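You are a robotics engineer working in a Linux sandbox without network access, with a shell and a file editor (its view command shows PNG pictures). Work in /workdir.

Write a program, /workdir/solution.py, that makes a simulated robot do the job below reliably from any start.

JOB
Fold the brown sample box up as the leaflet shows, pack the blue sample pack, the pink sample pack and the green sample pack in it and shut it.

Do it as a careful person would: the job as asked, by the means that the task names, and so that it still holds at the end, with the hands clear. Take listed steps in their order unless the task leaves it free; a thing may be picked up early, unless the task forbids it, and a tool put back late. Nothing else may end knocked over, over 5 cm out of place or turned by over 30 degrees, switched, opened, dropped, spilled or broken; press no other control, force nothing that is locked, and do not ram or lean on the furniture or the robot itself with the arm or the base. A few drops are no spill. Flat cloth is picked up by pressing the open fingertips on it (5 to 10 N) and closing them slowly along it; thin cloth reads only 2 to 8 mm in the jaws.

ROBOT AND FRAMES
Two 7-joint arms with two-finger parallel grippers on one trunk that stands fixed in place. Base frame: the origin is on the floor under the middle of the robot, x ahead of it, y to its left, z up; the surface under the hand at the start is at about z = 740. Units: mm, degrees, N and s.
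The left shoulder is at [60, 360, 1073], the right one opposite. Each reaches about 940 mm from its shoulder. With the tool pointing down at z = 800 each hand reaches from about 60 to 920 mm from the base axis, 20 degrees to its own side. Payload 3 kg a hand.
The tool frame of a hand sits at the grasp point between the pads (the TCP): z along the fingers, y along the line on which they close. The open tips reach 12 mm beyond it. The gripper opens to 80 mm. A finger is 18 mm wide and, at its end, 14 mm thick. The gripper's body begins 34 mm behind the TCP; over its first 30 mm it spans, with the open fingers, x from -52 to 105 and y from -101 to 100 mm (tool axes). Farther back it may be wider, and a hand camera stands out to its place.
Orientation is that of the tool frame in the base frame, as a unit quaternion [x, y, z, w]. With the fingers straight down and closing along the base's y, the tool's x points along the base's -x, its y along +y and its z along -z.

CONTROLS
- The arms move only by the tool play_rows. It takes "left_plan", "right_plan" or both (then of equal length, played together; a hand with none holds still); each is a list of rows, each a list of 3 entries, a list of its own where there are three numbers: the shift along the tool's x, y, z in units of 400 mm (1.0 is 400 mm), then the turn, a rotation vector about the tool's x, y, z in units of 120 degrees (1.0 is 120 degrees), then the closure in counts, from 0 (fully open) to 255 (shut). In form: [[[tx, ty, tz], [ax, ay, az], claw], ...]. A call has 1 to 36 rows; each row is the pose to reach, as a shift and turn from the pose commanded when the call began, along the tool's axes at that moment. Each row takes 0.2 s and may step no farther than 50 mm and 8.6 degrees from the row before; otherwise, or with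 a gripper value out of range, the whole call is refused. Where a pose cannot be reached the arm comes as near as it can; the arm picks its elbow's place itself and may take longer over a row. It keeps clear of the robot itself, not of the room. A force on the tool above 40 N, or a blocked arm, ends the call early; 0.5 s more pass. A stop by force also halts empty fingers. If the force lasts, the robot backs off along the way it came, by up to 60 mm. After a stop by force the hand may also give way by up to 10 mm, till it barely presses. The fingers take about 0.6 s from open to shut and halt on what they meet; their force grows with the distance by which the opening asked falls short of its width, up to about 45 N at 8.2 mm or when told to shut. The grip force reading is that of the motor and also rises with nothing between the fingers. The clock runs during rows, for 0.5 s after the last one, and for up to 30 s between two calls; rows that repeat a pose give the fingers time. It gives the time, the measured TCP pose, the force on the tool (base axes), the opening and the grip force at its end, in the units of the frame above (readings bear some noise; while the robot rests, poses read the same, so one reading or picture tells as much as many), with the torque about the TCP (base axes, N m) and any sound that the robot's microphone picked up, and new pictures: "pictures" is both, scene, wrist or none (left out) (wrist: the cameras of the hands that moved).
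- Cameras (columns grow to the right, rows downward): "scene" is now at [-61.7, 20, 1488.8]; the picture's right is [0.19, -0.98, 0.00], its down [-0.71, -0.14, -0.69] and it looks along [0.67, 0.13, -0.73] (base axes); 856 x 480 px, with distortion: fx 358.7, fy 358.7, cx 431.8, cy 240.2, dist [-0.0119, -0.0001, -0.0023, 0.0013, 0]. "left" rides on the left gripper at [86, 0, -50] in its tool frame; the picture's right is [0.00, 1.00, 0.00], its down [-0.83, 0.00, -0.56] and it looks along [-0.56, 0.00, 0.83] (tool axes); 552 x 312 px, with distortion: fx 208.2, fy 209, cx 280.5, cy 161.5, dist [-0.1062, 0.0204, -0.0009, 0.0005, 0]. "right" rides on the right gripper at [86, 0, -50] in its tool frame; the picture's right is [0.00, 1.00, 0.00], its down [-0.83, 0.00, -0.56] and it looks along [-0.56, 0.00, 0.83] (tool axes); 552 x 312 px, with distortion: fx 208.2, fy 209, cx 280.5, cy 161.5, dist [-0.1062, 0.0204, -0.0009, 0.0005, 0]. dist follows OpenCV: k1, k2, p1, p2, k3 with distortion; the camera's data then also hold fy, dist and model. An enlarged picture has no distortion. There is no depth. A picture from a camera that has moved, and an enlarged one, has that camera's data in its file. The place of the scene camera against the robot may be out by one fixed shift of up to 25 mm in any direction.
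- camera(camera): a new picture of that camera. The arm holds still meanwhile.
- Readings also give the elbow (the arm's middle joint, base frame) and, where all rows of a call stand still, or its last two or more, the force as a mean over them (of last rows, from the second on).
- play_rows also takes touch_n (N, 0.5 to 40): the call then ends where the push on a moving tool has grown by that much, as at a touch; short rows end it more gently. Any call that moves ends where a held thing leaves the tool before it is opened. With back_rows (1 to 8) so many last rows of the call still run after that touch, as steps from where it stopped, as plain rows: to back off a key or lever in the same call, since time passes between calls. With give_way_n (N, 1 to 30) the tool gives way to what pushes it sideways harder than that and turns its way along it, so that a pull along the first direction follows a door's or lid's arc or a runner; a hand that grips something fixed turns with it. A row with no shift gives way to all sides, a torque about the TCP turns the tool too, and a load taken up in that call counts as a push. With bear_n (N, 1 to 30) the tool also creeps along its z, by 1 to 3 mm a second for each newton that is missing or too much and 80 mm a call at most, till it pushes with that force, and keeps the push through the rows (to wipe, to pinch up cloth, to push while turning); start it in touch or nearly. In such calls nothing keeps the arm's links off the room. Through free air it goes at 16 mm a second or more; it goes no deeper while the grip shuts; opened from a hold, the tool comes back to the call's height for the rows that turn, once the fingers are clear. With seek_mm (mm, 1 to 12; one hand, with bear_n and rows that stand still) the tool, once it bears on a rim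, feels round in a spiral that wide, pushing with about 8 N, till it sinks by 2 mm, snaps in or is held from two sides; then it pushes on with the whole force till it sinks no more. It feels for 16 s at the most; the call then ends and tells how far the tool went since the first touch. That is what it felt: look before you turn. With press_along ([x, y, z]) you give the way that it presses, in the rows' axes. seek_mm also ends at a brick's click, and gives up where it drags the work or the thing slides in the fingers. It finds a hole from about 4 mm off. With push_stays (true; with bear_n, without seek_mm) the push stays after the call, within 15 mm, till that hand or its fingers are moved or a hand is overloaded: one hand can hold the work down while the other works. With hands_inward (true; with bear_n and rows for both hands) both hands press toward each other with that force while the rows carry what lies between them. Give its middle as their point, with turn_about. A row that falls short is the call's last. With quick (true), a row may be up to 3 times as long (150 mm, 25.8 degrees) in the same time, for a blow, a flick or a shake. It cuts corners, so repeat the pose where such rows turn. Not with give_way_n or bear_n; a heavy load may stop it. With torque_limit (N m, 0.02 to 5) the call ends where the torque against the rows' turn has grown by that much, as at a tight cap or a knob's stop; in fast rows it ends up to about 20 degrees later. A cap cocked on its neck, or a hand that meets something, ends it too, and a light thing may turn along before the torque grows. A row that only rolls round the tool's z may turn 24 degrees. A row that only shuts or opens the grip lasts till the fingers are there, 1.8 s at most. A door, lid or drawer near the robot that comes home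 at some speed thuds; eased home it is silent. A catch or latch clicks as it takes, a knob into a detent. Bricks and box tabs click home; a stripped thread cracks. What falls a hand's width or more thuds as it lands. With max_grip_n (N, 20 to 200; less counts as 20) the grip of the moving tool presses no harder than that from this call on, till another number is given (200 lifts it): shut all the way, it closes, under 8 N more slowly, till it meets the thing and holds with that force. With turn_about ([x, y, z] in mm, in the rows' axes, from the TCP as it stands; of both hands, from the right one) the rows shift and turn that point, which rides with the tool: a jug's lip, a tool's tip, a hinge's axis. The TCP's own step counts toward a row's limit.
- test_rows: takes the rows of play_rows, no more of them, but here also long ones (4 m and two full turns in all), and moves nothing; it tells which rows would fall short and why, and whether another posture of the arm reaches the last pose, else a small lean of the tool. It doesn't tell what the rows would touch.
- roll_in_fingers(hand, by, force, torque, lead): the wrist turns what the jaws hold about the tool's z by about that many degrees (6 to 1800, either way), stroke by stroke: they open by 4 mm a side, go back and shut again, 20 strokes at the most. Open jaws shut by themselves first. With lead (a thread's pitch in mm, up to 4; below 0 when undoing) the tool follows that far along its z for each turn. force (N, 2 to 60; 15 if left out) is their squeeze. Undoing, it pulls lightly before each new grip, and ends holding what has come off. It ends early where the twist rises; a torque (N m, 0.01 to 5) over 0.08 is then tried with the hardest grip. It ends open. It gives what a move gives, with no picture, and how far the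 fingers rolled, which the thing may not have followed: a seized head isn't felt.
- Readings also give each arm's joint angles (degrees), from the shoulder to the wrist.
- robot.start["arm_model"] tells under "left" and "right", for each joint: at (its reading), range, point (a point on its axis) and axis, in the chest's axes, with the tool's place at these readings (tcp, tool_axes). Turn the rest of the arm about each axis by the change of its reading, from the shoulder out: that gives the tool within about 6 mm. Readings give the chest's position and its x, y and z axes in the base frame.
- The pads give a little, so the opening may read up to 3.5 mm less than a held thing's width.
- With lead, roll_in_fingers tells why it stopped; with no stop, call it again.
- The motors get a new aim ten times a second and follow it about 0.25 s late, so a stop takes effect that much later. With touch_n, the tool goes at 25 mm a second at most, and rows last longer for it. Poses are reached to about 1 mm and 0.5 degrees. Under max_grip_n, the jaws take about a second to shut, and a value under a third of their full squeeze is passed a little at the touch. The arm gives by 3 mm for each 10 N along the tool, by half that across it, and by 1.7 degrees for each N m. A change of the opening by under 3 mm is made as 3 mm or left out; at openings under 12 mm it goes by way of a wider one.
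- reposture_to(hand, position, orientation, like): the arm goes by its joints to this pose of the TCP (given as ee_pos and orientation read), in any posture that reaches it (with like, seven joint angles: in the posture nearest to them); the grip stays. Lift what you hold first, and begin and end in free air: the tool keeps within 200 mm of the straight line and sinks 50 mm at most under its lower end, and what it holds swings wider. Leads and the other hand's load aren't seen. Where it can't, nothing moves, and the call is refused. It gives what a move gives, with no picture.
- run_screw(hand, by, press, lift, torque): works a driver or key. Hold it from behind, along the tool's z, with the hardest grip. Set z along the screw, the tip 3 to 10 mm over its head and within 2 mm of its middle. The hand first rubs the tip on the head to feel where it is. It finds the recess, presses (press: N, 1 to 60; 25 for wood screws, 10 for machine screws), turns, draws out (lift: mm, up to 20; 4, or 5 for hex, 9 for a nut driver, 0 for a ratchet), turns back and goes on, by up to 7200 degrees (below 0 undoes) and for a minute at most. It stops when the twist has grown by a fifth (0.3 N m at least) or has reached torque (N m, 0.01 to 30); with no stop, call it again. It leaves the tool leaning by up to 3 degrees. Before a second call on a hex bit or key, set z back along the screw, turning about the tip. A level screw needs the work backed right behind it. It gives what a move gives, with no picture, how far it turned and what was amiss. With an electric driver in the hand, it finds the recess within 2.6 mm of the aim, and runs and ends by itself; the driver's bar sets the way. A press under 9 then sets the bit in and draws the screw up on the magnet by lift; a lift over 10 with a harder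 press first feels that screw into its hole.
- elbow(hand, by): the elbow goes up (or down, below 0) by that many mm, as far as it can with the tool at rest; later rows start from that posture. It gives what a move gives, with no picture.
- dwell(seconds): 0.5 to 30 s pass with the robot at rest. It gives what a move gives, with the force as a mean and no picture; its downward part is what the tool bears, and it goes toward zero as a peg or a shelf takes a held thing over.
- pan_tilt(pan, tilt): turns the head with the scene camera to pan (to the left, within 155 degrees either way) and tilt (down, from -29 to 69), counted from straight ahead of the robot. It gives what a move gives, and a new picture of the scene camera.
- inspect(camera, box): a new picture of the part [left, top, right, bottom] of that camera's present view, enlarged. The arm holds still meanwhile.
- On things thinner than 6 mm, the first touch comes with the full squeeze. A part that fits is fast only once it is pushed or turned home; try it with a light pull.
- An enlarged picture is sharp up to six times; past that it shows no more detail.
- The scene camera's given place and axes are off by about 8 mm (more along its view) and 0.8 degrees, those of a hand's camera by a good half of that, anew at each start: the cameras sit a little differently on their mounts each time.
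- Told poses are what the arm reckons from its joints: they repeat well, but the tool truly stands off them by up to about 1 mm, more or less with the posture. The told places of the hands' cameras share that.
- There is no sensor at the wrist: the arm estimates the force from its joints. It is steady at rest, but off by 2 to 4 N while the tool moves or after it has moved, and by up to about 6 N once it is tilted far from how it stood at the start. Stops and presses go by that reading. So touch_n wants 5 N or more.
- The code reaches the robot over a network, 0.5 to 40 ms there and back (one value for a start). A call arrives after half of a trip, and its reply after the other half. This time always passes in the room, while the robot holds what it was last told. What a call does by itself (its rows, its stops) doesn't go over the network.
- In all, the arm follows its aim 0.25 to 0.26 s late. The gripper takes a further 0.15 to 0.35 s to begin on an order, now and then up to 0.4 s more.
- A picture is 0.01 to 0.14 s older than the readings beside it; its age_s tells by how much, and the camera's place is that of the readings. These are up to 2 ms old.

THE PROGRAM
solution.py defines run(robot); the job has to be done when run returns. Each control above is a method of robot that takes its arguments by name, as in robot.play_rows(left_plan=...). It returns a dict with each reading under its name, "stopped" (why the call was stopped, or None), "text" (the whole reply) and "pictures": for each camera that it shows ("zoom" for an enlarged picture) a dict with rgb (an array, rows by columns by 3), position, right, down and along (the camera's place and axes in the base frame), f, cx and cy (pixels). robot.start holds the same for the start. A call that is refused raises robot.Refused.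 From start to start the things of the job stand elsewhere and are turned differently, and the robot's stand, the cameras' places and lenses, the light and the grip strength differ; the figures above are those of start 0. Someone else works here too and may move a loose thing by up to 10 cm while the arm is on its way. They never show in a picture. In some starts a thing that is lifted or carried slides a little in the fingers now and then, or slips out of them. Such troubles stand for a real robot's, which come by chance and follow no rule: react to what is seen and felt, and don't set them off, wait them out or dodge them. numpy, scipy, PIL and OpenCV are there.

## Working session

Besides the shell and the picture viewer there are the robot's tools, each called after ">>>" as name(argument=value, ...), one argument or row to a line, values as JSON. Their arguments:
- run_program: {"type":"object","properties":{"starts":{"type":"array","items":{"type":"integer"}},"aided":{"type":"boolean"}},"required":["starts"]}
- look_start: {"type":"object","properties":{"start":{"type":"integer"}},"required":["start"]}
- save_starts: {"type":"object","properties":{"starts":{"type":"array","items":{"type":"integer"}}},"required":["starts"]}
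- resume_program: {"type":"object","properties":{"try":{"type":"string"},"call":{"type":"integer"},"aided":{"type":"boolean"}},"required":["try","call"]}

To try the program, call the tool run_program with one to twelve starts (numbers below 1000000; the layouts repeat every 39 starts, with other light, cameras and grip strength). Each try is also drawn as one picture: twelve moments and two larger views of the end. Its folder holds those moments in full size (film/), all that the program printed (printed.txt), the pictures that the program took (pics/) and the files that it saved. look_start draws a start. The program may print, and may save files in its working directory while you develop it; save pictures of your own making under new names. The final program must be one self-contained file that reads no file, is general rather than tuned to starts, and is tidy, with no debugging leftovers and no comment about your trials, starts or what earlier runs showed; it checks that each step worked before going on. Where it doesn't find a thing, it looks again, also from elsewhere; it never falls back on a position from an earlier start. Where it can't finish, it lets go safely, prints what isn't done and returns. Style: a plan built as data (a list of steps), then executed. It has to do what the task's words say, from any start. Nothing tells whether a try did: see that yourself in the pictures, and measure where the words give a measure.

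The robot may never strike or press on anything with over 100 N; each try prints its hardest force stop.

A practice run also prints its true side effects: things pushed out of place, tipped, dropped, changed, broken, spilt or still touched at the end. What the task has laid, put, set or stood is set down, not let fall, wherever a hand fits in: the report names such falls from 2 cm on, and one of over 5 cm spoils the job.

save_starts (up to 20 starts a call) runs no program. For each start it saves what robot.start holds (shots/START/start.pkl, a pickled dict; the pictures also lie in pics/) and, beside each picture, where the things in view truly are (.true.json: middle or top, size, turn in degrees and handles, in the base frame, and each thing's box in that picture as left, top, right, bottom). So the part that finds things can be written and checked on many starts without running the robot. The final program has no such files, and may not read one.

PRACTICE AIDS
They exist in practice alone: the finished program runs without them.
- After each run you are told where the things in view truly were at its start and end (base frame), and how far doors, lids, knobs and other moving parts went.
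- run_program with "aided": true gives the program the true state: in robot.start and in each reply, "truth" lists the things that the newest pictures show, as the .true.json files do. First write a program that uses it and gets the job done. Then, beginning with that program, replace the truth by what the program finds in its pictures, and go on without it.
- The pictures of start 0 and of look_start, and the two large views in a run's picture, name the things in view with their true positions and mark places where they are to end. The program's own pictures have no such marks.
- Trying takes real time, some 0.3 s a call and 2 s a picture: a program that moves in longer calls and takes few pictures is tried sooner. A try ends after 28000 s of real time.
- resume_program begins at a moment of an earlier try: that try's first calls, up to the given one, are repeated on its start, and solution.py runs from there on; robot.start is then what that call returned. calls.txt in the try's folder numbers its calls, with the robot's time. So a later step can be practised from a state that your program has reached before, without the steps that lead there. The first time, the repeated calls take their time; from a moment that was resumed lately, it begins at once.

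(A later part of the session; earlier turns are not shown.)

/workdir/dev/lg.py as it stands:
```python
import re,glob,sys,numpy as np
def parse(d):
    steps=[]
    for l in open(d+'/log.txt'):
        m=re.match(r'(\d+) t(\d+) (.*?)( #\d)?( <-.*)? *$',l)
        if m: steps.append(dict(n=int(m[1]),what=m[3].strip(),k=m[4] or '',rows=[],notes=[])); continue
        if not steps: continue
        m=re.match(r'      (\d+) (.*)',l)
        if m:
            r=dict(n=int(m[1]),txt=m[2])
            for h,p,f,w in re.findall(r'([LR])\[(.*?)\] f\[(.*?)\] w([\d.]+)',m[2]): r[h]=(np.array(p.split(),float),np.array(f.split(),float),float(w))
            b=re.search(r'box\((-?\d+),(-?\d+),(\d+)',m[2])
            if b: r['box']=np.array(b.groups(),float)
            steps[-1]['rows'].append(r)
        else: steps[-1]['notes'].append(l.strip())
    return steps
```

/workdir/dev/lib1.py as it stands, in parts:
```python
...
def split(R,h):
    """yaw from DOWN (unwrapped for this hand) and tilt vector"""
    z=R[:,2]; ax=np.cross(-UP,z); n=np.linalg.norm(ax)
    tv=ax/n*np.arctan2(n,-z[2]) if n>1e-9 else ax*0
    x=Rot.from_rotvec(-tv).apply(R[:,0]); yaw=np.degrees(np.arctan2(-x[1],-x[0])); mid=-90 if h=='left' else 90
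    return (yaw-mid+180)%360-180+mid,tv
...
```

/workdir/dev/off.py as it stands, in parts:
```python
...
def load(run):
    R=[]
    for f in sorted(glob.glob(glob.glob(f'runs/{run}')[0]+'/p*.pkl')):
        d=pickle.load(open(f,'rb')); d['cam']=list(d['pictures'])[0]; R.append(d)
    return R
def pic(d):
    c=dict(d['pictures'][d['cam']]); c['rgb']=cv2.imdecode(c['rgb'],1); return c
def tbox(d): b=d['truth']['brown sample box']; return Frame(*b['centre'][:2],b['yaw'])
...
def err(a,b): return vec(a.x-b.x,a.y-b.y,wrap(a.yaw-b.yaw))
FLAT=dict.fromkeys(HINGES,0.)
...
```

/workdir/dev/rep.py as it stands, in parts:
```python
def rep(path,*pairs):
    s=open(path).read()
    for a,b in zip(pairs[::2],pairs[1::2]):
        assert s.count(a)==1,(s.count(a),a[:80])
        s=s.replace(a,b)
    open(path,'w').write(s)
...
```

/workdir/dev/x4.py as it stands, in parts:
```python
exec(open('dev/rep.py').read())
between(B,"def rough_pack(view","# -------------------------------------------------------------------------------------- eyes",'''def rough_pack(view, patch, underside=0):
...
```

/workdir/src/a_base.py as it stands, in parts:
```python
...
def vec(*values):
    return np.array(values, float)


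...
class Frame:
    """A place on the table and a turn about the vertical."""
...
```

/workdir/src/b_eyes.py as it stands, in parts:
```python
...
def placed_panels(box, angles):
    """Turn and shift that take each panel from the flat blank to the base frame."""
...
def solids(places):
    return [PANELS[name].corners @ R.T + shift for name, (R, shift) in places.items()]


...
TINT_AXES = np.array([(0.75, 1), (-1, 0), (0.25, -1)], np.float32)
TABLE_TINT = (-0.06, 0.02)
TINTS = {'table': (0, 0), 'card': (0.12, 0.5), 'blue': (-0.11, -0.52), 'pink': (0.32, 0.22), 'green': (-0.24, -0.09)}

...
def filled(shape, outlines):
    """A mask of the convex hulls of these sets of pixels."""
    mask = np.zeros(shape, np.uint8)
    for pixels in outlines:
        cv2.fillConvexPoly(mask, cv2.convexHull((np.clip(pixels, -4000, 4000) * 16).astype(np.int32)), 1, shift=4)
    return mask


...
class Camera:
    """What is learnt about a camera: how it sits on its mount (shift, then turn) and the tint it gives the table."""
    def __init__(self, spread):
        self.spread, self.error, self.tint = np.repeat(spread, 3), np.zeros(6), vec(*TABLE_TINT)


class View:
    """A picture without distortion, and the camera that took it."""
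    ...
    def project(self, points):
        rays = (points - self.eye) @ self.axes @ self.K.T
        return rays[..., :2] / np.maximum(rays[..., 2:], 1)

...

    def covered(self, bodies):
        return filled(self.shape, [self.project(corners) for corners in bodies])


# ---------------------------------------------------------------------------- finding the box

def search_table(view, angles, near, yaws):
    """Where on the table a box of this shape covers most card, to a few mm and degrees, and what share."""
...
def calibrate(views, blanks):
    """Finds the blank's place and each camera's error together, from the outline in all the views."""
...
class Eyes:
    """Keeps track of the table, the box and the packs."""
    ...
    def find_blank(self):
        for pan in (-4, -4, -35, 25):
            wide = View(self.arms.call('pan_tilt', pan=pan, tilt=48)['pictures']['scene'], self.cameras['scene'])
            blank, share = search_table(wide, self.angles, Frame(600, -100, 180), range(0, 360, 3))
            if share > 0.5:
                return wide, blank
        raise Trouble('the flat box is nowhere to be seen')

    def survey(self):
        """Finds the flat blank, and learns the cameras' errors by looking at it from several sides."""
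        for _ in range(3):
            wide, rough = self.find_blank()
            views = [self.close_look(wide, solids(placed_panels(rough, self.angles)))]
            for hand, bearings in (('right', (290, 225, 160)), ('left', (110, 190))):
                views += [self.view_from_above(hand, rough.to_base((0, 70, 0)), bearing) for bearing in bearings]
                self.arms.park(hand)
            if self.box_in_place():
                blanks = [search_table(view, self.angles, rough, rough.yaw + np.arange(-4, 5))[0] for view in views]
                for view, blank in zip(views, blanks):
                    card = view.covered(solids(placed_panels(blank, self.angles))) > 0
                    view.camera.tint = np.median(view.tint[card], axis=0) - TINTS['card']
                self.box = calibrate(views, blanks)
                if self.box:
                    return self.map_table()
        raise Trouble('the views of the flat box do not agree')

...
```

```bash
cd /workdir && cat dev/e1.py | head -30; python3 dev/e1.py 077 | cut -c1-170 | head -70
```

```text
exec(open('dev/lg.py').read())
np.set_printoptions(precision=1,suppress=True)
for key,ab in (('near side','NS'),('far side','FS'),('lift the front','FW'),('near wing','NW'),('far wing','FW'),('flap','F')):
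  print(key)
  for d in sorted(glob.glob(f'runs/{sys.argv[1]}*')):
    for s in parse(d):
        if key in s['what'] and s['rows']:
            R=s['rows']; 
            for i in range(2,len(R)):
                h=[h for h in 'LR' if h in R[i]]
                if len(h)==1 and R[i][h[0]][0][2]>35 and h[0] in R[i-1]:
                    h=h[0]; ang=re.findall(r' '+ab+r'(\d+)',R[i]['txt']); 
                    print('  ',d[-2:],s['k'],h,R[i-1][h][1],'top',R[i][h][1],ang[-1:] ,R[i].get('box',0)-R[0].get('box',0)); break
near side
   00  R [11.   1.5  7.7] top [10.3 -0.2  5.3] ['54'] [5. 1. 0.]
   02  R [10.5 -0.1  6.6] top [9.5 3.1 5.1] ['54'] [3. 0. 0.]
   14  L [-1.5  0.2  0.9] top [-1.  -0.2 -1.8] [] [ 3. -3.  0.]
   14  #2 L [15.  -3.5  5. ] top [ 7.9 -1.5  3.5] ['57'] [ 4. -2.  0.]
   16  L [18.5 -2.2  5.3] top [13.  -2.3  6.7] ['57'] [ 3. -1.  0.]
   78  L [10.6 -2.6  5.6] top [ 7.8 -1.9  5.1] ['56'] [ 3. -1.  0.]
   87  L [15.1 -2.1  7.5] top [10.3 -2.2  4. ] ['55'] [3. 0. 0.]
   89  R [13.1  0.6  7.4] top [10.  -0.2  3.1] ['55'] [5. 1. 0.]
   91  R [15.2  2.8  9.7] top [12.3  2.   6.9] ['52'] [2. 0. 0.]
   92  R [0.9 1.  1.8] top [-0.1  0.2  0.2] [] [6. 2. 1.]
   92  #2 R [14.4  1.4  6.3] top [9.6 2.3 4.1] ['55'] [3. 0. 0.]
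   95  L [12.2 -0.4  6.1] top [ 9.9 -0.8  4.5] ['55'] [3. 0. 0.]
   97  L [17.5 -1.7  7.1] top [10.  -0.5  7.3] ['57'] [ 3. -1.  0.]
far side
   00  R [-14.8  -0.3   0.6] top [-7.1  5.5  5.2] ['58'] [-1. -2. -1.]
   02  R [-14.1   1.3  -0.2] top [-7.5  5.2  5.5] ['58'] [-1. -2. -1.]
   14  R [-12.5   1.   -1.6] top [-5.7  2.6  4.8] ['58'] [-1. -1. -1.]
   16  R [-14.3   0.3   1. ] top [-6.7  4.9  5.5] ['57'] [-1. -1. -1.]
   78  R [-14.1   0.4   0. ] top [-8.8  3.2  5.5] ['59'] [-2. -1. -1.]
   87  R [-12.5  -1.   -1.6] top [-8.9  2.6  3.9] ['58'] [-2. -2. -1.]
   89  R [-12.1  -1.9  -1.1] top [-7.7  3.2  3.1] ['56'] [-1. -2. -1.]
   91  R [-13.2  -0.5   0.6] top [-7.6  3.1  6.5] ['58'] [-2. -1.  0.]
   92  R [-16.    1.2   1. ] top [-8.3  5.3  4.2] ['59'] [-2. -2. -1.]
   95  R [-14.    0.7   0.7] top [-6.3  3.4  4.6] ['59'] [-1. -1. -1.]
   97  R [-9.7 -2.3  2.5] top [-9.1  3.1  4.8] ['56'] [-1. -1.  0.]
lift the front
   00  L [  1.7 -14.2   4.2] top [-0.  -5.2  1.7] ['54'] [0. 0. 0.]
   02  L [  1.5 -13.    4.8] top [-0.1 -3.2  3.2] ['55'] [1. 1. 0.]
   14  L [  1.3 -13.6   3.7] top [-0.8 -3.8  4.4] ['52'] [1. 0. 0.]
   16  L [  4.6 -11.7   3.9] top [ 0.1 -5.9  3.9] ['52'] [ 1.  0. -1.]
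   78  L [  3.2 -11.6   5.6] top [-0.6 -3.4  4.4] ['55'] [1. 0. 0.]
   87  L [ 4.9 -9.9  5.9] top [-0.7 -4.6  3.8] ['54'] [1. 0. 0.]
   89  L [  0.4 -13.2   3.1] top [-1.8 -5.2  1.8] ['54'] [0. 0. 0.]
   91  L [  4.1 -16.7   5.4] top [-0.6 -4.   3.4] ['53'] [1. 1. 0.]
   92  L [  4.9 -10.4   3.7] top [ 0.7 -3.4  3.4] ['54'] [1. 0. 0.]
   95  L [  6.4 -12.4   6. ] top [ 0.1 -3.3  2.9] ['52'] [0. 0. 0.]
   97  L [  1.5 -11.2   5.9] top [-0.  -3.2  1.7] ['55'] [1. 0. 0.]
near wing
   00  L [12.  -6.5  5.4] top [ 9.5 -5.2  4.2] ['51'] [ 4.  0. -1.]
   02  L [ 9.5 -4.2  5.1] top [ 9.6 -6.1  3.6] ['51'] [ 6.  0. -1.]
   14  L [ 7.4 -0.9  2.6] top [ 7.8 -3.1  2. ] ['53'] [6. 0. 0.]
   16  L [ 6.4 -1.2  0.1] top [10.2 -6.   1.4] ['52'] [4. 0. 0.]
   78  L [11.8 -4.4  2.9] top [ 7.6 -3.8  3.6] ['55'] [4. 0. 0.]
   87  L [11.8 -2.8  5.1] top [10.4 -3.9  3.5] ['53'] [4. 0. 0.]
   89  L [11.2 -1.   3.8] top [10.8 -5.9  4. ] ['51'] [ 6.  1. -1.]
   91  L [ 9.7 -0.9  4.5] top [ 9.2 -5.6  2.5] ['49'] [ 4.  1. -1.]
   92  L [ 9.4 -4.3  0.9] top [ 9.7 -6.5  3.3] ['53'] [ 5. -1.  0.]
   95  L [11.   1.9  1.4] top [10.4 -1.8  3.5] ['53'] [ 6.  0. -1.]
   97  L [11.2 -2.1  4.9] top [0.5 0.9 0.4] ['13'] [6. 0. 0.]
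   97  #2 L [11.1 -2.4 -0.5] top [ 4.6 -0.7 -3.2] ['64'] [4. 1. 0.]
far wing
   00  R [-15.2   2.4  -0.1] top [-8.9  6.4  5.3] ['57'] [ 1. -2. -1.]
   02  R [-16.9   3.5  -0.3] top [-9.2  6.3  5.7] ['58'] [ 2. -2. -1.]
   14  R [-16.7   3.9  -0.6] top [-7.7  5.9  4.3] ['59'] [ 1. -2. -1.]
   16  R [-12.3   1.6  -0.8] top [-7.9  5.4  3.9] ['57'] [ 2. -2. -1.]
   78  R [-13.9   1.9  -0.3] top [-8.9  5.   4. ] ['57'] [ 2. -2. -1.]
   87  R [-15.5   1.9   1.1] top [-9.1  3.2  2.4] ['56'] [ 2. -2. -1.]
   89  R [-15.1   3.2   0. ] top [-10.    5.5   5. ] ['57'] [ 1. -2. -1.]
   91  R [-14.7   1.3   1.2] top [-7.4  3.3  6.6] ['56'] [ 1. -1. -1.]
   92  R [-15.3   1.4  -0.9] top [-9.9  5.   4.2] ['58'] [ 2. -2. -1.]
   95  R [-16.    3.6   0.5] top [-7.4  5.5  5.5] ['57'] [ 1. -2. -1.]
   97  R [-14.8   3.9   0.1] top [-6.5  6.5  5. ] ['57'] [ 1. -1. -1.]
flap
   00  R [ 3.2 13.9  5. ] top [ 0.6 10.5  7.3] ['56'] [ 1. -1.  0.]
   02  R [-0.2  9.8  3.4] top [-0.   8.8  4.6] ['56'] [ 1. -1.  0.]
   14  R [ 1.5 12.4  4.1] top [1.  8.3 7.2] ['57'] [ 1. -1.  0.]
   16  R [ 3.5 13.1  5.3] top [ 2.6 10.   6.9] ['55'] [1. 0. 0.]
   78  R [ 1.3 14.5  4. ] top [ 1.6 11.9  7.6] ['56'] [ 1. -1.  0.]
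   87  R [ 0.6 14.   5.2] top [ 1.  10.3  6. ] ['57'] [1. 0. 0.]
```

```bash
cd /workdir && cat dev/rep.py && python3 - <<'E'
exec(open('dev/rep.py').read())
rep(B,"TABLE_TINT = (-0.06, 0.02)\n","ROOM_TINT = (0.065, 0.05)       # the median of a wide view\n")
rep(B,"np.zeros(6), vec(*TABLE_TINT)","np.zeros(6), np.zeros(2)")
rep(B,"""    def covered(self, bodies):
        return filled(self.shape, [self.project(corners) for corners in bodies])
""","""    def covered(self, bodies):
        return filled(self.shape, [self.project(corners) for corners in bodies])

    def learn_tint(self, card):
        self.camera.tint = np.median(self.tint[self.covered(card) > 0], axis=0) - TINTS['card']
""")
rep(B,"""            blank, share = search_table(wide, self.angles, Frame(600, -100, 180), range(0, 360, 3))
""","""            wide.camera.tint = np.median(wide.tint, axis=(0, 1)) - ROOM_TINT
            blank, share = search_table(wide, self.angles, Frame(600, -100, 180), range(0, 360, 3))
""")
rep(B,"""                blanks = [search_table(view, self.angles, rough, rough.yaw + np.arange(-4, 5))[0] for view in views]
                for view, blank in zip(views, blanks):
                    card = view.covered(solids(placed_panels(blank, self.angles))) > 0
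                    view.camera.tint = np.median(view.tint[card], axis=0) - TINTS['card']
                self.box = calibrate(views, blanks)
""","""                self.box = calibrate(views, [self.blank_in(view, rough) for view in views])
""")
rep(B,"""    def survey(self):""","""    def blank_in(self, view, rough):
        \"\"\"The card also tells the camera's colour cast.\"\"\"
        view.learn_tint(solids(placed_panels(rough, self.angles)))
        blank, _ = search_table(view, self.angles, rough, rough.yaw + np.arange(-4, 5))
        view.learn_tint(solids(placed_panels(blank, self.angles)))
        return blank

    def survey(self):""")
E
cat > /tmp/t2.py <<'E'
exec(open('/workdir/dev/off.py').read())
for run in sorted(glob.glob('runs/07[017]_*')):
    R=load(run[5:]); S=[d for d in R if d['step']=='start']
    E=Eyes(None); cams=E.cameras; cams['zoom']=cams['scene']
    v=View(pic(S[0]),cams['scene']); v.camera.tint=np.median(v.tint,axis=(0,1))-ROOM_TINT
    b,s=search_table(v,FLAT,Frame(600,-100,180),range(0,360,3))
    o=f'{run[5:]} {s:.2f}'
    if len(S)>6:
        views=[View(pic(d),cams[d['cam']]) for d in S[1:7]]; t0=cams['scene'].tint
        bl=[E.blank_in(w,b) for w in views]; B=calibrate(views,bl)
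        o+=f" {err(B,tbox(S[1])) if B else None} dt{(cams['scene'].tint-t0)*100} "+' '.join(f"{cams[k].tint*100}" for k in('scene','left','right'))+' L'+' '.join(f"{np.exp(np.median(w.light)):.0f}" for w in (views[0],views[1],views[-1]))
    print(o)
E
python3 /tmp/t2.py
```

```text
def rep(path,*pairs):
    s=open(path).read()
    for a,b in zip(pairs[::2],pairs[1::2]):
        assert s.count(a)==1,(s.count(a),a[:80])
        s=s.replace(a,b)
    open(path,'w').write(s)
def between(path,a,b,new):
    s=open(path).read(); assert s.count(a)==1,(s.count(a),a); i=s.index(a); j=s.index(b,i) if b else len(s)
    open(path,'w').write(s[:i]+new+s[j:])
A,B,C,Z='src/a_base.py','src/b_eyes.py','src/c_job.py','src/z_debug.py'
070_start40 0.95 [-2.7 -0.3 -0.1] dt[0.3 0.3] [-7.7 -0. ] [-3.7 10.7] [-3.8 10.1] L91 100 113
070_start41 0.95 [ 1.1 -0.9 -0.6] dt[-0.  -0.3] [-7.2 -0.9] [-5.7  3.4] [-7.1 -1.7] L88 100 97
070_start45 0.97 [-1.4  0.4  0.1] dt[0.1 1.8] [-5.7 -5. ] [-5.6 -6. ] [-6.1 -8.7] L90 100 94
070_start46 0.98 [ 0.  -0.2  0.4] dt[0.  0.1] [-8.   2.6] [-6.4  5. ] [-4.8  8.8] L95 91 108
070_start49 0.92 [ 1.1 -0.1 -0.2] dt[ 0.  -0.5] [-5.7  1. ] [-2.7 11.6] [-3.4  9.2] L83 97 97
070_start54 0.96 [ 1.6  1.8 -0.5] dt[-0.2  1.3] [-4.3  5.7] [-6.6 -1.7] [-7. -1.] L109 97 129
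070_start57 0.96 [ 0.2 -1.3  0.3] dt[ 0.3 -0.1] [-7.2  4.3] [-5.4 10.7] [-4.1 12.1] L90 90 89
070_start59 0.94 [-0.2  0.9  0.2] dt[0.2 0.2] [-8.5  6.6] [-4.4 18.3] [-5.7 14.7] L100 100 104
070_start60 0.94 [ 1.6 -1.3  0.1] dt[-0.2  0.3] [-3.9  7.2] [-6.7  5.6] [-9.5 -3.4] L89 90 86
070_start64 0.97 [-1.4 -1.7 -0.1] dt[0.  0.4] [-6.2  9.8] [-4.3  6.8] [-6.4  6.3] L103 99 105
070_start67 0.94 [ 1.1 -1.6 -0.4] dt[0. 1.] [-5.1 10. ] [-5.8  7.8] [-3.  14.2] L90 78 87
070_start71 0.93 [-0.3 -2.2 -0.3] dt[-0.4  0.9] [-7.3  1.2] [-7.7 -4.5] [-5.3  2.9] L121 117 119
071_start40 0.95 [-2.6 -0.3 -0.1] dt[0.3 0.3] [-7.7 -0. ] [-3.7 10.7] [-3.8 10.1] L91 100 113
071_start42 0.90 [-1.2 -1.1 -0.6] dt[ 0.1 -0. ] [-7.5 -7.2] [-8.  -9.6] [-7.9 -7.8] L119 111 112
071_start43 0.92 [-1.8 -1.1 -0.1] dt[-0.2 -0.3] [-7.9 -7.2] [-8.5 -7.5] [-7.9 -2.6] L108 122 127
071_start44 0.97 [ 0.2 -2.   0.3] dt[-0.1  0.5] [-8.5 -0.5] [-7.6  2.8] [-7.7  2.9] L82 88 99
071_start45 0.97 [-1.   0.3  0.1] dt[0.1 1.8] [-5.7 -5. ] [-5.5 -6. ] [-6.1 -8.6] L90 100 94
071_start47 0.97 [-0.4 -0.1  0.1] dt[0.3 2.1] [-3.4 14.9] [-4.7 16.9] [-7.   7.7] L106 96 107
071_start51 0.90 [ 1.7 -0.2  0.1] dt[0.4 0.2] [-7.7  3.6] [-4.8 13.4] [-3.7 14.8] L85 86 80
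071_start54 0.96 [ 1.5  1.6 -0.4] dt[-0.2  1.3] [-4.3  5.7] [-6.6 -1.7] [-7. -1.] L109 97 129
071_start62 0.96 [ 0.1 -1.7  0.5] dt[0.1 0.6] [-5.2  1.6] [-8.  -4.2] [-7.  -1.5] L105 103 117
071_start64 0.97 [-1.8 -1.7 -0. ] dt[0.  0.3] [-6.2  9.7] [-4.3  6.8] [-6.4  6.3] L103 99 104
071_start66 0.94 [-0.1 -2.4  0.1] dt[-0.2  0.6] [-6.  -2.3] [-6.  -0.2] [-7.3 -4.6] L97 91 94
071_start69 0.93 [-0.4 -0.4  0. ] dt[-0.1  0.4] [-6.  -2.8] [-7.5 -5.4] [-7.7 -7.8] L86 79 72
077_start100 0.95 [-1.5  1.3  0.4] dt[0.5 2.7] [-5.8 11.1] [-6.5  6.3] [-4.4  8.9] L89 103 105
077_start102 0.88 [ 0.2 -1.1  0.2] dt[ 0.1 -0. ] [-7.4 -6.4] [-6.4 -5.1] [-6.4 -1.6] L97 101 120
077_start114 0.97 [-1.9  1.9  0.1] dt[0.2 1. ] [-5.7  2.7] [-5.7  1.6] [-5.6  3.8] L108 110 106
077_start116 0.93 [-0.4  0.2 -0. ] dt[-0.1 -1. ] [-11.4  -9.5] [0. 0.] [-8.9 -4.9] L105 101 99
077_start78 0.87 [ 0.7  0.2 -0.1] dt[-0.2 -1.7] [-7.1 -1.7] [-6.8  1.8] [-8.3 -1.7] L97 89 107
077_start87 0.95 [-0.9  1.  -0.3] dt[0.2 0.1] [-5.1  1. ] [-4.1  2.4] [-6.3 -4.3] L85 81 83
077_start89 0.95 [-0.4 -1.  -0.3] dt[0.1 0.6] [-7.2 -3.5] [-9.4 -7.4] [-8.1 -2. ] L116 123 102
077_start91 0.95 [0.2 0.2 0.5] dt[0.2 0.9] [-4.1  8.4] [-5.1  6.3] [-2.9 12.5] L95 97 123
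077_start92 0.93 [-1.  -1.   0.3] dt[-0.1 -0.3] [-5.3  1.7] [-8.2 -1.7] [-6.2 -1.1] L97 117 104
077_start94 0.93
077_start95 0.87 [-0.4 -2.3 -0.6] dt[0.4 0.6] [-2.8 10. ] [-4.   4.9] [ 1.6 22.2] L82 91 105
077_start97 0.96 [0.  0.8 0.3] dt[-0.2 -0.5] [-5.5 10.3] [-8.9 -3.5] [-10.4  -4.9] L119 104 107
```

>>> save_starts(
  starts=[500,501,502,503,504,505,506,507,508,509,510,511,512,513,514,515,516,517,518,519],
)

```text
shots/500: start.pkl, pics/000_scene.true.json, pics/000_right.true.json, pics/000_left.true.json
shots/501: start.pkl, pics/000_scene.true.json, pics/000_right.true.json, pics/000_left.true.json
shots/502: start.pkl, pics/000_scene.true.json, pics/000_right.true.json, pics/000_left.true.json
shots/503: start.pkl, pics/000_scene.true.json, pics/000_right.true.json, pics/000_left.true.json
shots/504: start.pkl, pics/000_scene.true.json, pics/000_right.true.json, pics/000_left.true.json
shots/505: start.pkl, pics/000_scene.true.json, pics/000_right.true.json, pics/000_left.true.json
shots/506: start.pkl, pics/000_scene.true.json, pics/000_right.true.json, pics/000_left.true.json
shots/507: start.pkl, pics/000_scene.true.json, pics/000_right.true.json, pics/000_left.true.json
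shots/508: start.pkl, pics/000_scene.true.json, pics/000_right.true.json, pics/000_left.true.json
shots/509: start.pkl, pics/000_scene.true.json, pics/000_right.true.json, pics/000_left.true.json
shots/510: start.pkl, pics/000_scene.true.json, pics/000_right.true.json, pics/000_left.true.json
shots/511: start.pkl, pics/000_scene.true.json, pics/000_right.true.json, pics/000_left.true.json
shots/512: start.pkl, pics/000_scene.true.json, pics/000_right.true.json, pics/000_left.true.json
shots/513: start.pkl, pics/000_scene.true.json, pics/000_right.true.json, pics/000_left.true.json
shots/514: start.pkl, pics/000_scene.true.json, pics/000_right.true.json, pics/000_left.true.json
shots/515: start.pkl, pics/000_scene.true.json, pics/000_right.true.json, pics/000_left.true.json
shots/516: start.pkl, pics/000_scene.true.json, pics/000_right.true.json, pics/000_left.true.json
shots/517: start.pkl, pics/000_scene.true.json, pics/000_right.true.json, pics/000_left.true.json
shots/518: start.pkl, pics/000_scene.true.json, pics/000_right.true.json, pics/000_left.true.json
shots/519: start.pkl, pics/000_scene.true.json, pics/000_right.true.json, pics/000_left.true.json
```

>>> save_starts(
  starts=[520,521,522,523,524,525,526,527,528,529,530,531,532,533,534,535,536,537,538,539],
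)

```text
shots/520: start.pkl, pics/000_scene.true.json, pics/000_right.true.json, pics/000_left.true.json
shots/521: start.pkl, pics/000_scene.true.json, pics/000_right.true.json, pics/000_left.true.json
shots/522: start.pkl, pics/000_scene.true.json, pics/000_right.true.json, pics/000_left.true.json
shots/523: start.pkl, pics/000_scene.true.json, pics/000_right.true.json, pics/000_left.true.json
shots/524: start.pkl, pics/000_scene.true.json, pics/000_right.true.json, pics/000_left.true.json
shots/525: start.pkl, pics/000_scene.true.json, pics/000_right.true.json, pics/000_left.true.json
shots/526: start.pkl, pics/000_scene.true.json, pics/000_right.true.json, pics/000_left.true.json
shots/527: start.pkl, pics/000_scene.true.json, pics/000_right.true.json, pics/000_left.true.json
shots/528: start.pkl, pics/000_scene.true.json, pics/000_right.true.json, pics/000_left.true.json
shots/529: start.pkl, pics/000_scene.true.json, pics/000_right.true.json, pics/000_left.true.json
shots/530: start.pkl, pics/000_scene.true.json, pics/000_right.true.json, pics/000_left.true.json
shots/531: start.pkl, pics/000_scene.true.json, pics/000_right.true.json, pics/000_left.true.json
shots/532: start.pkl, pics/000_scene.true.json, pics/000_right.true.json, pics/000_left.true.json
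shots/533: start.pkl, pics/000_scene.true.json, pics/000_right.true.json, pics/000_left.true.json
shots/534: start.pkl, pics/000_scene.true.json, pics/000_right.true.json, pics/000_left.true.json
shots/535: start.pkl, pics/000_scene.true.json, pics/000_right.true.json, pics/000_left.true.json
shots/536: start.pkl, pics/000_scene.true.json, pics/000_right.true.json, pics/000_left.true.json
shots/537: start.pkl, pics/000_scene.true.json, pics/000_right.true.json, pics/000_left.true.json
shots/538: start.pkl, pics/000_scene.true.json, pics/000_right.true.json, pics/000_left.true.json
shots/539: start.pkl, pics/000_scene.true.json, pics/000_right.true.json, pics/000_left.true.json
```

>>> save_starts(
  starts=[540,541,542,543,544,545,546,547,548,549,550,551,552,553,554,555,556,557,558,559],
)

```text
shots/540: start.pkl, pics/000_scene.true.json, pics/000_right.true.json, pics/000_left.true.json
shots/541: start.pkl, pics/000_scene.true.json, pics/000_right.true.json, pics/000_left.true.json
shots/542: start.pkl, pics/000_scene.true.json, pics/000_right.true.json, pics/000_left.true.json
shots/543: start.pkl, pics/000_scene.true.json, pics/000_right.true.json, pics/000_left.true.json
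shots/544: start.pkl, pics/000_scene.true.json, pics/000_right.true.json, pics/000_left.true.json
shots/545: start.pkl, pics/000_scene.true.json, pics/000_right.true.json, pics/000_left.true.json
shots/546: start.pkl, pics/000_scene.true.json, pics/000_right.true.json, pics/000_left.true.json
shots/547: start.pkl, pics/000_scene.true.json, pics/000_right.true.json, pics/000_left.true.json
shots/548: start.pkl, pics/000_scene.true.json, pics/000_right.true.json, pics/000_left.true.json
shots/549: start.pkl, pics/000_scene.true.json, pics/000_right.true.json, pics/000_left.true.json
shots/550: start.pkl, pics/000_scene.true.json, pics/000_right.true.json, pics/000_left.true.json
shots/551: start.pkl, pics/000_scene.true.json, pics/000_right.true.json, pics/000_left.true.json
shots/552: start.pkl, pics/000_scene.true.json, pics/000_right.true.json, pics/000_left.true.json
shots/553: start.pkl, pics/000_scene.true.json, pics/000_right.true.json, pics/000_left.true.json
shots/554: start.pkl, pics/000_scene.true.json, pics/000_right.true.json, pics/000_left.true.json
shots/555: start.pkl, pics/000_scene.true.json, pics/000_right.true.json, pics/000_left.true.json
shots/556: start.pkl, pics/000_scene.true.json, pics/000_right.true.json, pics/000_left.true.json
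shots/557: start.pkl, pics/000_scene.true.json, pics/000_right.true.json, pics/000_left.true.json
shots/558: start.pkl, pics/000_scene.true.json, pics/000_right.true.json, pics/000_left.true.json
shots/559: start.pkl, pics/000_scene.true.json, pics/000_right.true.json, pics/000_left.true.json
```

```bash
cd /workdir && cat > /tmp/t3.py <<'E'
exec(open('/workdir/dev/off.py').read())
import json
rows=[]
for s in sorted(int(p.split('/')[1]) for p in glob.glob('shots/*/start.pkl')):
    d=pickle.load(open(f'shots/{s}/start.pkl','rb')); o=[s]
    for k in('scene','left','right'):
        p=d['pictures'][k]; g=p['rgb'].astype('f4'); v=View(p,Camera((1,1)))
        L=g.mean(2); n=np.median(np.abs(cv2.Laplacian(L,cv2.CV_32F)))
        sh=np.percentile(np.abs(L-cv2.GaussianBlur(L,(0,0),1.5)),99.5)/np.percentile(np.abs(cv2.GaussianBlur(L,(0,0),1.5)-cv2.GaussianBlur(L,(0,0),4)),99.5)
        o+=[*np.median(v.tint,axis=(0,1))*100,np.median(L),n,sh] if k=='scene' else [np.median(L),n,(g.max(2)>250).mean()*100]
    rows.append(o)
R=np.array(rows); names='s t0 t1 L noise sharp lL ln lsat rL rn rsat'.split()
for i,n in enumerate(names[1:],1):
    j=np.argsort(R[:,i]); print(n,np.percentile(R[:,i],[0,10,50,90,100]),'low',R[j[:3],0].astype(int),'high',R[j[-3:],0].astype(int))
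E
python3 /tmp/t3.py
```

```text
t0 [-5.9 -2.5 -0.2  2.8  6.4] low [ 38   5 540] high [519 532 528]
t1 [-8.5 -1.5  6.2 16.2 27.6] low [  5 540  38] high [548 519 528]
L [ 90.7  98.1 108.7 131.1 155.3] low [506 507  12] high [ 30 540 518]
noise [1.7 2.  3.3 5.  5.7] low [543  26 557] high [537 507 506]
sharp [0.9 0.9 1.1 1.4 1.5] low [531 522 555] high [539 534  37]
lL [ 76.7  83.7 100.3 115.1 138.3] low [504 541 526] high [525 552  25]
ln [1.7 1.7 3.  4.7 5.3] low [519 503  14] high [558 514 525]
lsat [0.  0.  0.  0.  0.7] low [ 4 10 13] high [524  21  25]
rL [ 71.   85.3 100.7 116.7 136.7] low [535 507 522] high [524 546 540]
rn [1.7 2.  3.  5.  5.7] low [ 24  37 515] high [ 29 520  13]
rsat [0.  0.  0.  0.  0.5] low [0 2 3] high [546 537 540]
```

```bash
cd /workdir && ./mk b_eyes "VERBOSE=('',)"
```

```text
(no output)
```

>>> run_program(
  starts=[94,104,107,109,540,541,113,115,528,506,522,531],
  aided=true,
)

```text
start 94: the program ran to its end; ended at 622 s after 322 calls; force stops 0; side effects: none; picture: runs/081_start94/film.png
truly, at the start (base frame, mm): brown sample box middle [552.0, -36.0, 741.0], turned -165.0 degrees; blue sample pack middle [769.0, 324.0, 749.0], turned 145.0 degrees; brown sample box inside top [553.0, -38.0, 743.0], turned -165.0 degrees; pink sample pack middle [573.0, 260.0, 749.0], turned -120.0 degrees; green sample pack middle [710.0, 202.0, 749.0], turned 154.0 degrees; brown sample box back wall middle [579.0, -138.0, 741.0], turned to -0.0 degrees (shut 90.0, open 0.0); brown sample box lid middle [605.0, -236.0, 741.0], turned to 0.0 degrees (shut 90.0, open 0.0); brown sample box right lid wing middle [504.0, -266.0, 741.0], turned to 0.0 degrees (shut 90.0, open 0.0); brown sample box right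 back ear middle [468.0, -168.0, 741.0], turned to 0.0 degrees (shut 90.0, open 0.0); brown sample box left lid wing middle [708.0, -211.0, 741.0], turned to 0.0 degrees (shut 90.0, open 0.0); brown sample box left back ear middle [691.0, -108.0, 741.0], turned to 0.0 degrees (shut 90.0, open 0.0); brown sample box lid flap middle [630.0, -328.0, 741.0], turned to 0.0 degrees (shut 90.0, open 0.0); brown sample box right side middle [440.0, -66.0, 741.0], turned to 0.0 degrees (shut 90.0, open 0.0); brown sample box left side middle [664.0, -6.0, 741.0], turned to 0.0 degrees (shut 90.0, open 0.0); brown sample box inner wall middle [511.0, 118.0, 741.0], turned to 0.0 degrees (shut 90.0, open 0.0); brown sample box front wall middle [525.0, 66.0, 741.0], turned to -0.0 degrees (shut 90.0, open 0.0)
truly, at the end (base frame, mm): brown sample box middle [578.0, -38.0, 741.0], turned 177.0 degrees; blue sample pack middle [628.0, -39.0, 752.0], turned 87.0 degrees; pink sample pack middle [588.0, -39.0, 752.0], turned -93.0 degrees; green sample pack middle [536.0, -34.0, 752.0], turned 87.0 degrees; brown sample box back wall middle [574.0, -120.0, 766.0], turned to 87.5 degrees (shut 90.0, open 0.0); brown sample box left back ear middle [639.0, -119.0, 766.0], turned to 89.6 degrees (shut 90.0, open 0.0)
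truly, parts that move: brown sample box back wall turns from 90 (shut) to 0 (open) degrees: -0 at the start, -1 to 90.5 on the way, 87.5 at the end; brown sample box lid turns from 90 (shut) to 0 (open) degrees: 0 at the start, -0.7 to 94.9 on the way, 94.9 at the end; brown sample box right lid wing turns from 90 (shut) to 0 (open) degrees: 0 at the start, 0 to 154 on the way, 88.7 at the end; brown sample box right back ear turns from 90 (shut) to 0 (open) degrees: 0 at the start, -5.1 to 167.2 on the way, 89.6 at the end; brown sample box left lid wing turns from 90 (shut) to 0 (open) degrees: 0 at the start, 0 to 157.4 on the way, 90.6 at the end; brown sample box left back ear turns from 90 (shut) to 0 (open) degrees: 0 at the start, -7.6 to 162.2 on the way, 89.6 at the end; brown sample box lid flap turns from 90 (shut) to 0 (open) degrees: 0 at the start, 0 to 103 on the way, 84.7 at the end; brown sample box right side turns from 90 (shut) to 0 (open) degrees: 0 at the start, 0 to 137 on the way, 89.6 at the end

start 104: the program ran to its end; ended at 712 s after 387 calls; force stops 0; side effects: none; picture: runs/081_start104/film.png
truly, at the start (base frame, mm): brown sample box middle [556.0, -213.0, 741.0], turned 153.0 degrees; blue sample pack middle [427.0, 166.0, 749.0], turned -25.0 degrees; brown sample box inside top [555.0, -215.0, 743.0], turned 153.0 degrees; pink sample pack middle [605.0, 169.0, 749.0], turned -42.0 degrees; green sample pack middle [406.0, -5.0, 749.0], turned -129.0 degrees; brown sample box left back ear middle [611.0, -359.0, 741.0], turned to 0.0 degrees (shut 90.0, open 0.0); brown sample box inner wall middle [629.0, -71.0, 741.0], turned to 0.0 degrees (shut 90.0, open 0.0); brown sample box back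 wall middle [508.0, -307.0, 741.0], turned to -0.0 degrees (shut 90.0, open 0.0); brown sample box right front ear middle [503.0, -65.0, 741.0], turned to -0.0 degrees (shut 90.0, open 0.0); brown sample box left side middle [659.0, -266.0, 741.0], turned to 0.0 degrees (shut 90.0, open 0.0); brown sample box left lid wing middle [554.0, -448.0, 741.0], turned to 0.0 degrees (shut 90.0, open 0.0); brown sample box wall top middle [617.0, -95.0, 741.0], turned to -0.0 degrees (shut 90.0, open 0.0); brown sample box lid middle [462.0, -396.0, 741.0], turned to 0.0 degrees (shut 90.0, open 0.0); brown sample box front wall middle [605.0, -119.0, 741.0], turned to -0.0 degrees (shut 90.0, open 0.0); brown sample box right back ear middle [405.0, -254.0, 741.0], turned to 0.0 degrees (shut 90.0, open 0.0); brown sample box left front ear middle [708.0, -170.0, 741.0], turned to -0.0 degrees (shut 90.0, open 0.0)
truly, at the end (base frame, mm): brown sample box middle [501.0, -38.0, 741.0], turned 177.0 degrees; blue sample pack middle [550.0, -45.0, 752.0], turned -93.0 degrees; pink sample pack middle [509.0, -43.0, 752.0], turned -93.0 degrees; green sample pack middle [460.0, -38.0, 752.0], turned -92.0 degrees; brown sample box back wall middle [497.0, -121.0, 766.0], turned to 87.7 degrees (shut 90.0, open 0.0); brown sample box right back ear middle [433.0, -114.0, 766.0], turned to 89.7 degrees (shut 90.0, open 0.0); brown sample box left back ear middle [562.0, -120.0, 766.0], turned to 89.4 degrees (shut 90.0, open 0.0)
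truly, parts that move: brown sample box left back ear turns from 90 (shut) to 0 (open) degrees: 0 at the start, -7.5 to 163.6 on the way, 89.4 at the end; brown sample box inner wall turns from 90 (shut) to 0 (open) degrees: 0 at the start, 0 to 112.1 on the way, 94.5 at the end; brown sample box back wall turns from 90 (shut) to 0 (open) degrees: -0 at the start, -0.4 to 90.5 on the way, 87.7 at the end; brown sample box right front ear turns from 90 (shut) to 0 (open) degrees: -0 at the start, -5.1 to 137.7 on the way, 89.6 at the end; brown sample box left side turns from 90 (shut) to 0 (open) degrees: 0 at the start, 0 to 138.2 on the way, 89.6 at the end; brown sample box left lid wing turns from 90 (shut) to 0 (open) degrees: 0 at the start, 0 to 159.3 on the way, 91.9 at the end; brown sample box wall top turns from 90 (shut) to 0 (open) degrees: -0 at the start, -0.3 to 87.5 on the way, 84.7 at the end; brown sample box lid turns from 90 (shut) to 0 (open) degrees: 0 at the start, -0.7 to 94.8 on the way, 94.8 at the end
pack the pink pack: the pink pack is not in the fingers

start 107: the program ran to its end; ended at 713 s after 385 calls; force stops 0; side effects: none; picture: runs/081_start107/film.png
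truly, at the start (base frame, mm): brown sample box middle [576.0, -105.0, 741.0], turned 151.0 degrees; blue sample pack middle [503.0, 134.0, 749.0], turned 153.0 degrees; brown sample box inside top [575.0, -106.0, 743.0], turned 151.0 degrees; pink sample pack middle [634.0, 224.0, 749.0], turned 104.0 degrees; green sample pack middle [633.0, 111.0, 749.0], turned 153.0 degrees; brown sample box back wall middle [524.0, -197.0, 741.0], turned to -0.0 degrees (shut 90.0, open 0.0); brown sample box right back ear middle [424.0, -140.0, 741.0], turned to 0.0 degrees (shut 90.0, open 0.0); brown sample box lid middle [475.0, -284.0, 741.0], turned to 0.0 degrees (shut 90.0, open 0.0); brown sample box right side middle [475.0, -48.0, 741.0], turned to 0.0 degrees (shut 90.0, open 0.0); brown sample box left back ear middle [625.0, -253.0, 741.0], turned to 0.0 degrees (shut 90.0, open 0.0); brown sample box right lid wing middle [382.0, -236.0, 741.0], turned to 0.0 degrees (shut 90.0, open 0.0); brown sample box left side middle [677.0, -161.0, 741.0], turned to 0.0 degrees (shut 90.0, open 0.0); brown sample box left lid wing middle [566.0, -339.0, 741.0], turned to 0.0 degrees (shut 90.0, open 0.0); brown sample box front wall middle [628.0, -12.0, 741.0], turned to -0.0 degrees (shut 90.0, open 0.0); brown sample box lid flap middle [428.0, -368.0, 741.0], turned to 0.0 degrees (shut 90.0, open 0.0); brown sample box right front ear middle [528.0, 46.0, 741.0], turned to -0.0 degrees (shut 90.0, open 0.0)
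truly, at the end (base frame, mm): brown sample box middle [570.0, -48.0, 741.0], turned 179.0 degrees; blue sample pack middle [619.0, -53.0, 752.0], turned 89.0 degrees; brown sample box inside top [570.0, -50.0, 743.0], turned 179.0 degrees; pink sample pack middle [579.0, -53.0, 752.0], turned 89.0 degrees; green sample pack middle [527.0, -50.0, 752.0], turned 89.0 degrees; brown sample box right back ear middle [504.0, -125.0, 766.0], turned to 89.6 degrees (shut 90.0, open 0.0); brown sample box back wall middle [569.0, -131.0, 766.0], turned to 87.5 degrees (shut 90.0, open 0.0); brown sample box left back ear middle [634.0, -128.0, 766.0], turned to 89.4 degrees (shut 90.0, open 0.0)
truly, parts that move: brown sample box back wall turns from 90 (shut) to 0 (open) degrees: -0 at the start, -0.9 to 90.5 on the way, 87.5 at the end; brown sample box right back ear turns from 90 (shut) to 0 (open) degrees: 0 at the start, -6.4 to 166.1 on the way, 89.6 at the end; brown sample box lid turns from 90 (shut) to 0 (open) degrees: 0 at the start, -0.7 to 94.9 on the way, 94.9 at the end; brown sample box right side turns from 90 (shut) to 0 (open) degrees: 0 at the start, 0 to 137.6 on the way, 89.6 at the end; brown sample box left back ear turns from 90 (shut) to 0 (open) degrees: 0 at the start, -3.8 to 163.1 on the way, 89.4 at the end; brown sample box right lid wing turns from 90 (shut) to 0 (open) degrees: 0 at the start, 0 to 154 on the way, 88.7 at the end; brown sample box left side turns from 90 (shut) to 0 (open) degrees: 0 at the start, 0 to 136.4 on the way, 89.6 at the end; brown sample box left lid wing turns from 90 (shut) to 0 (open) degrees: 0 at the start, 0 to 158.6 on the way, 91.2 at the end
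clear the packs off the work place: the blue pack is not in the fingers
pack the pink pack: the pink pack is not in the fingers

start 109: the program ran to its end; ended at 706 s after 366 calls; force stops 1, the hardest at 40 N; side effects: none; picture: runs/081_start109/film.png
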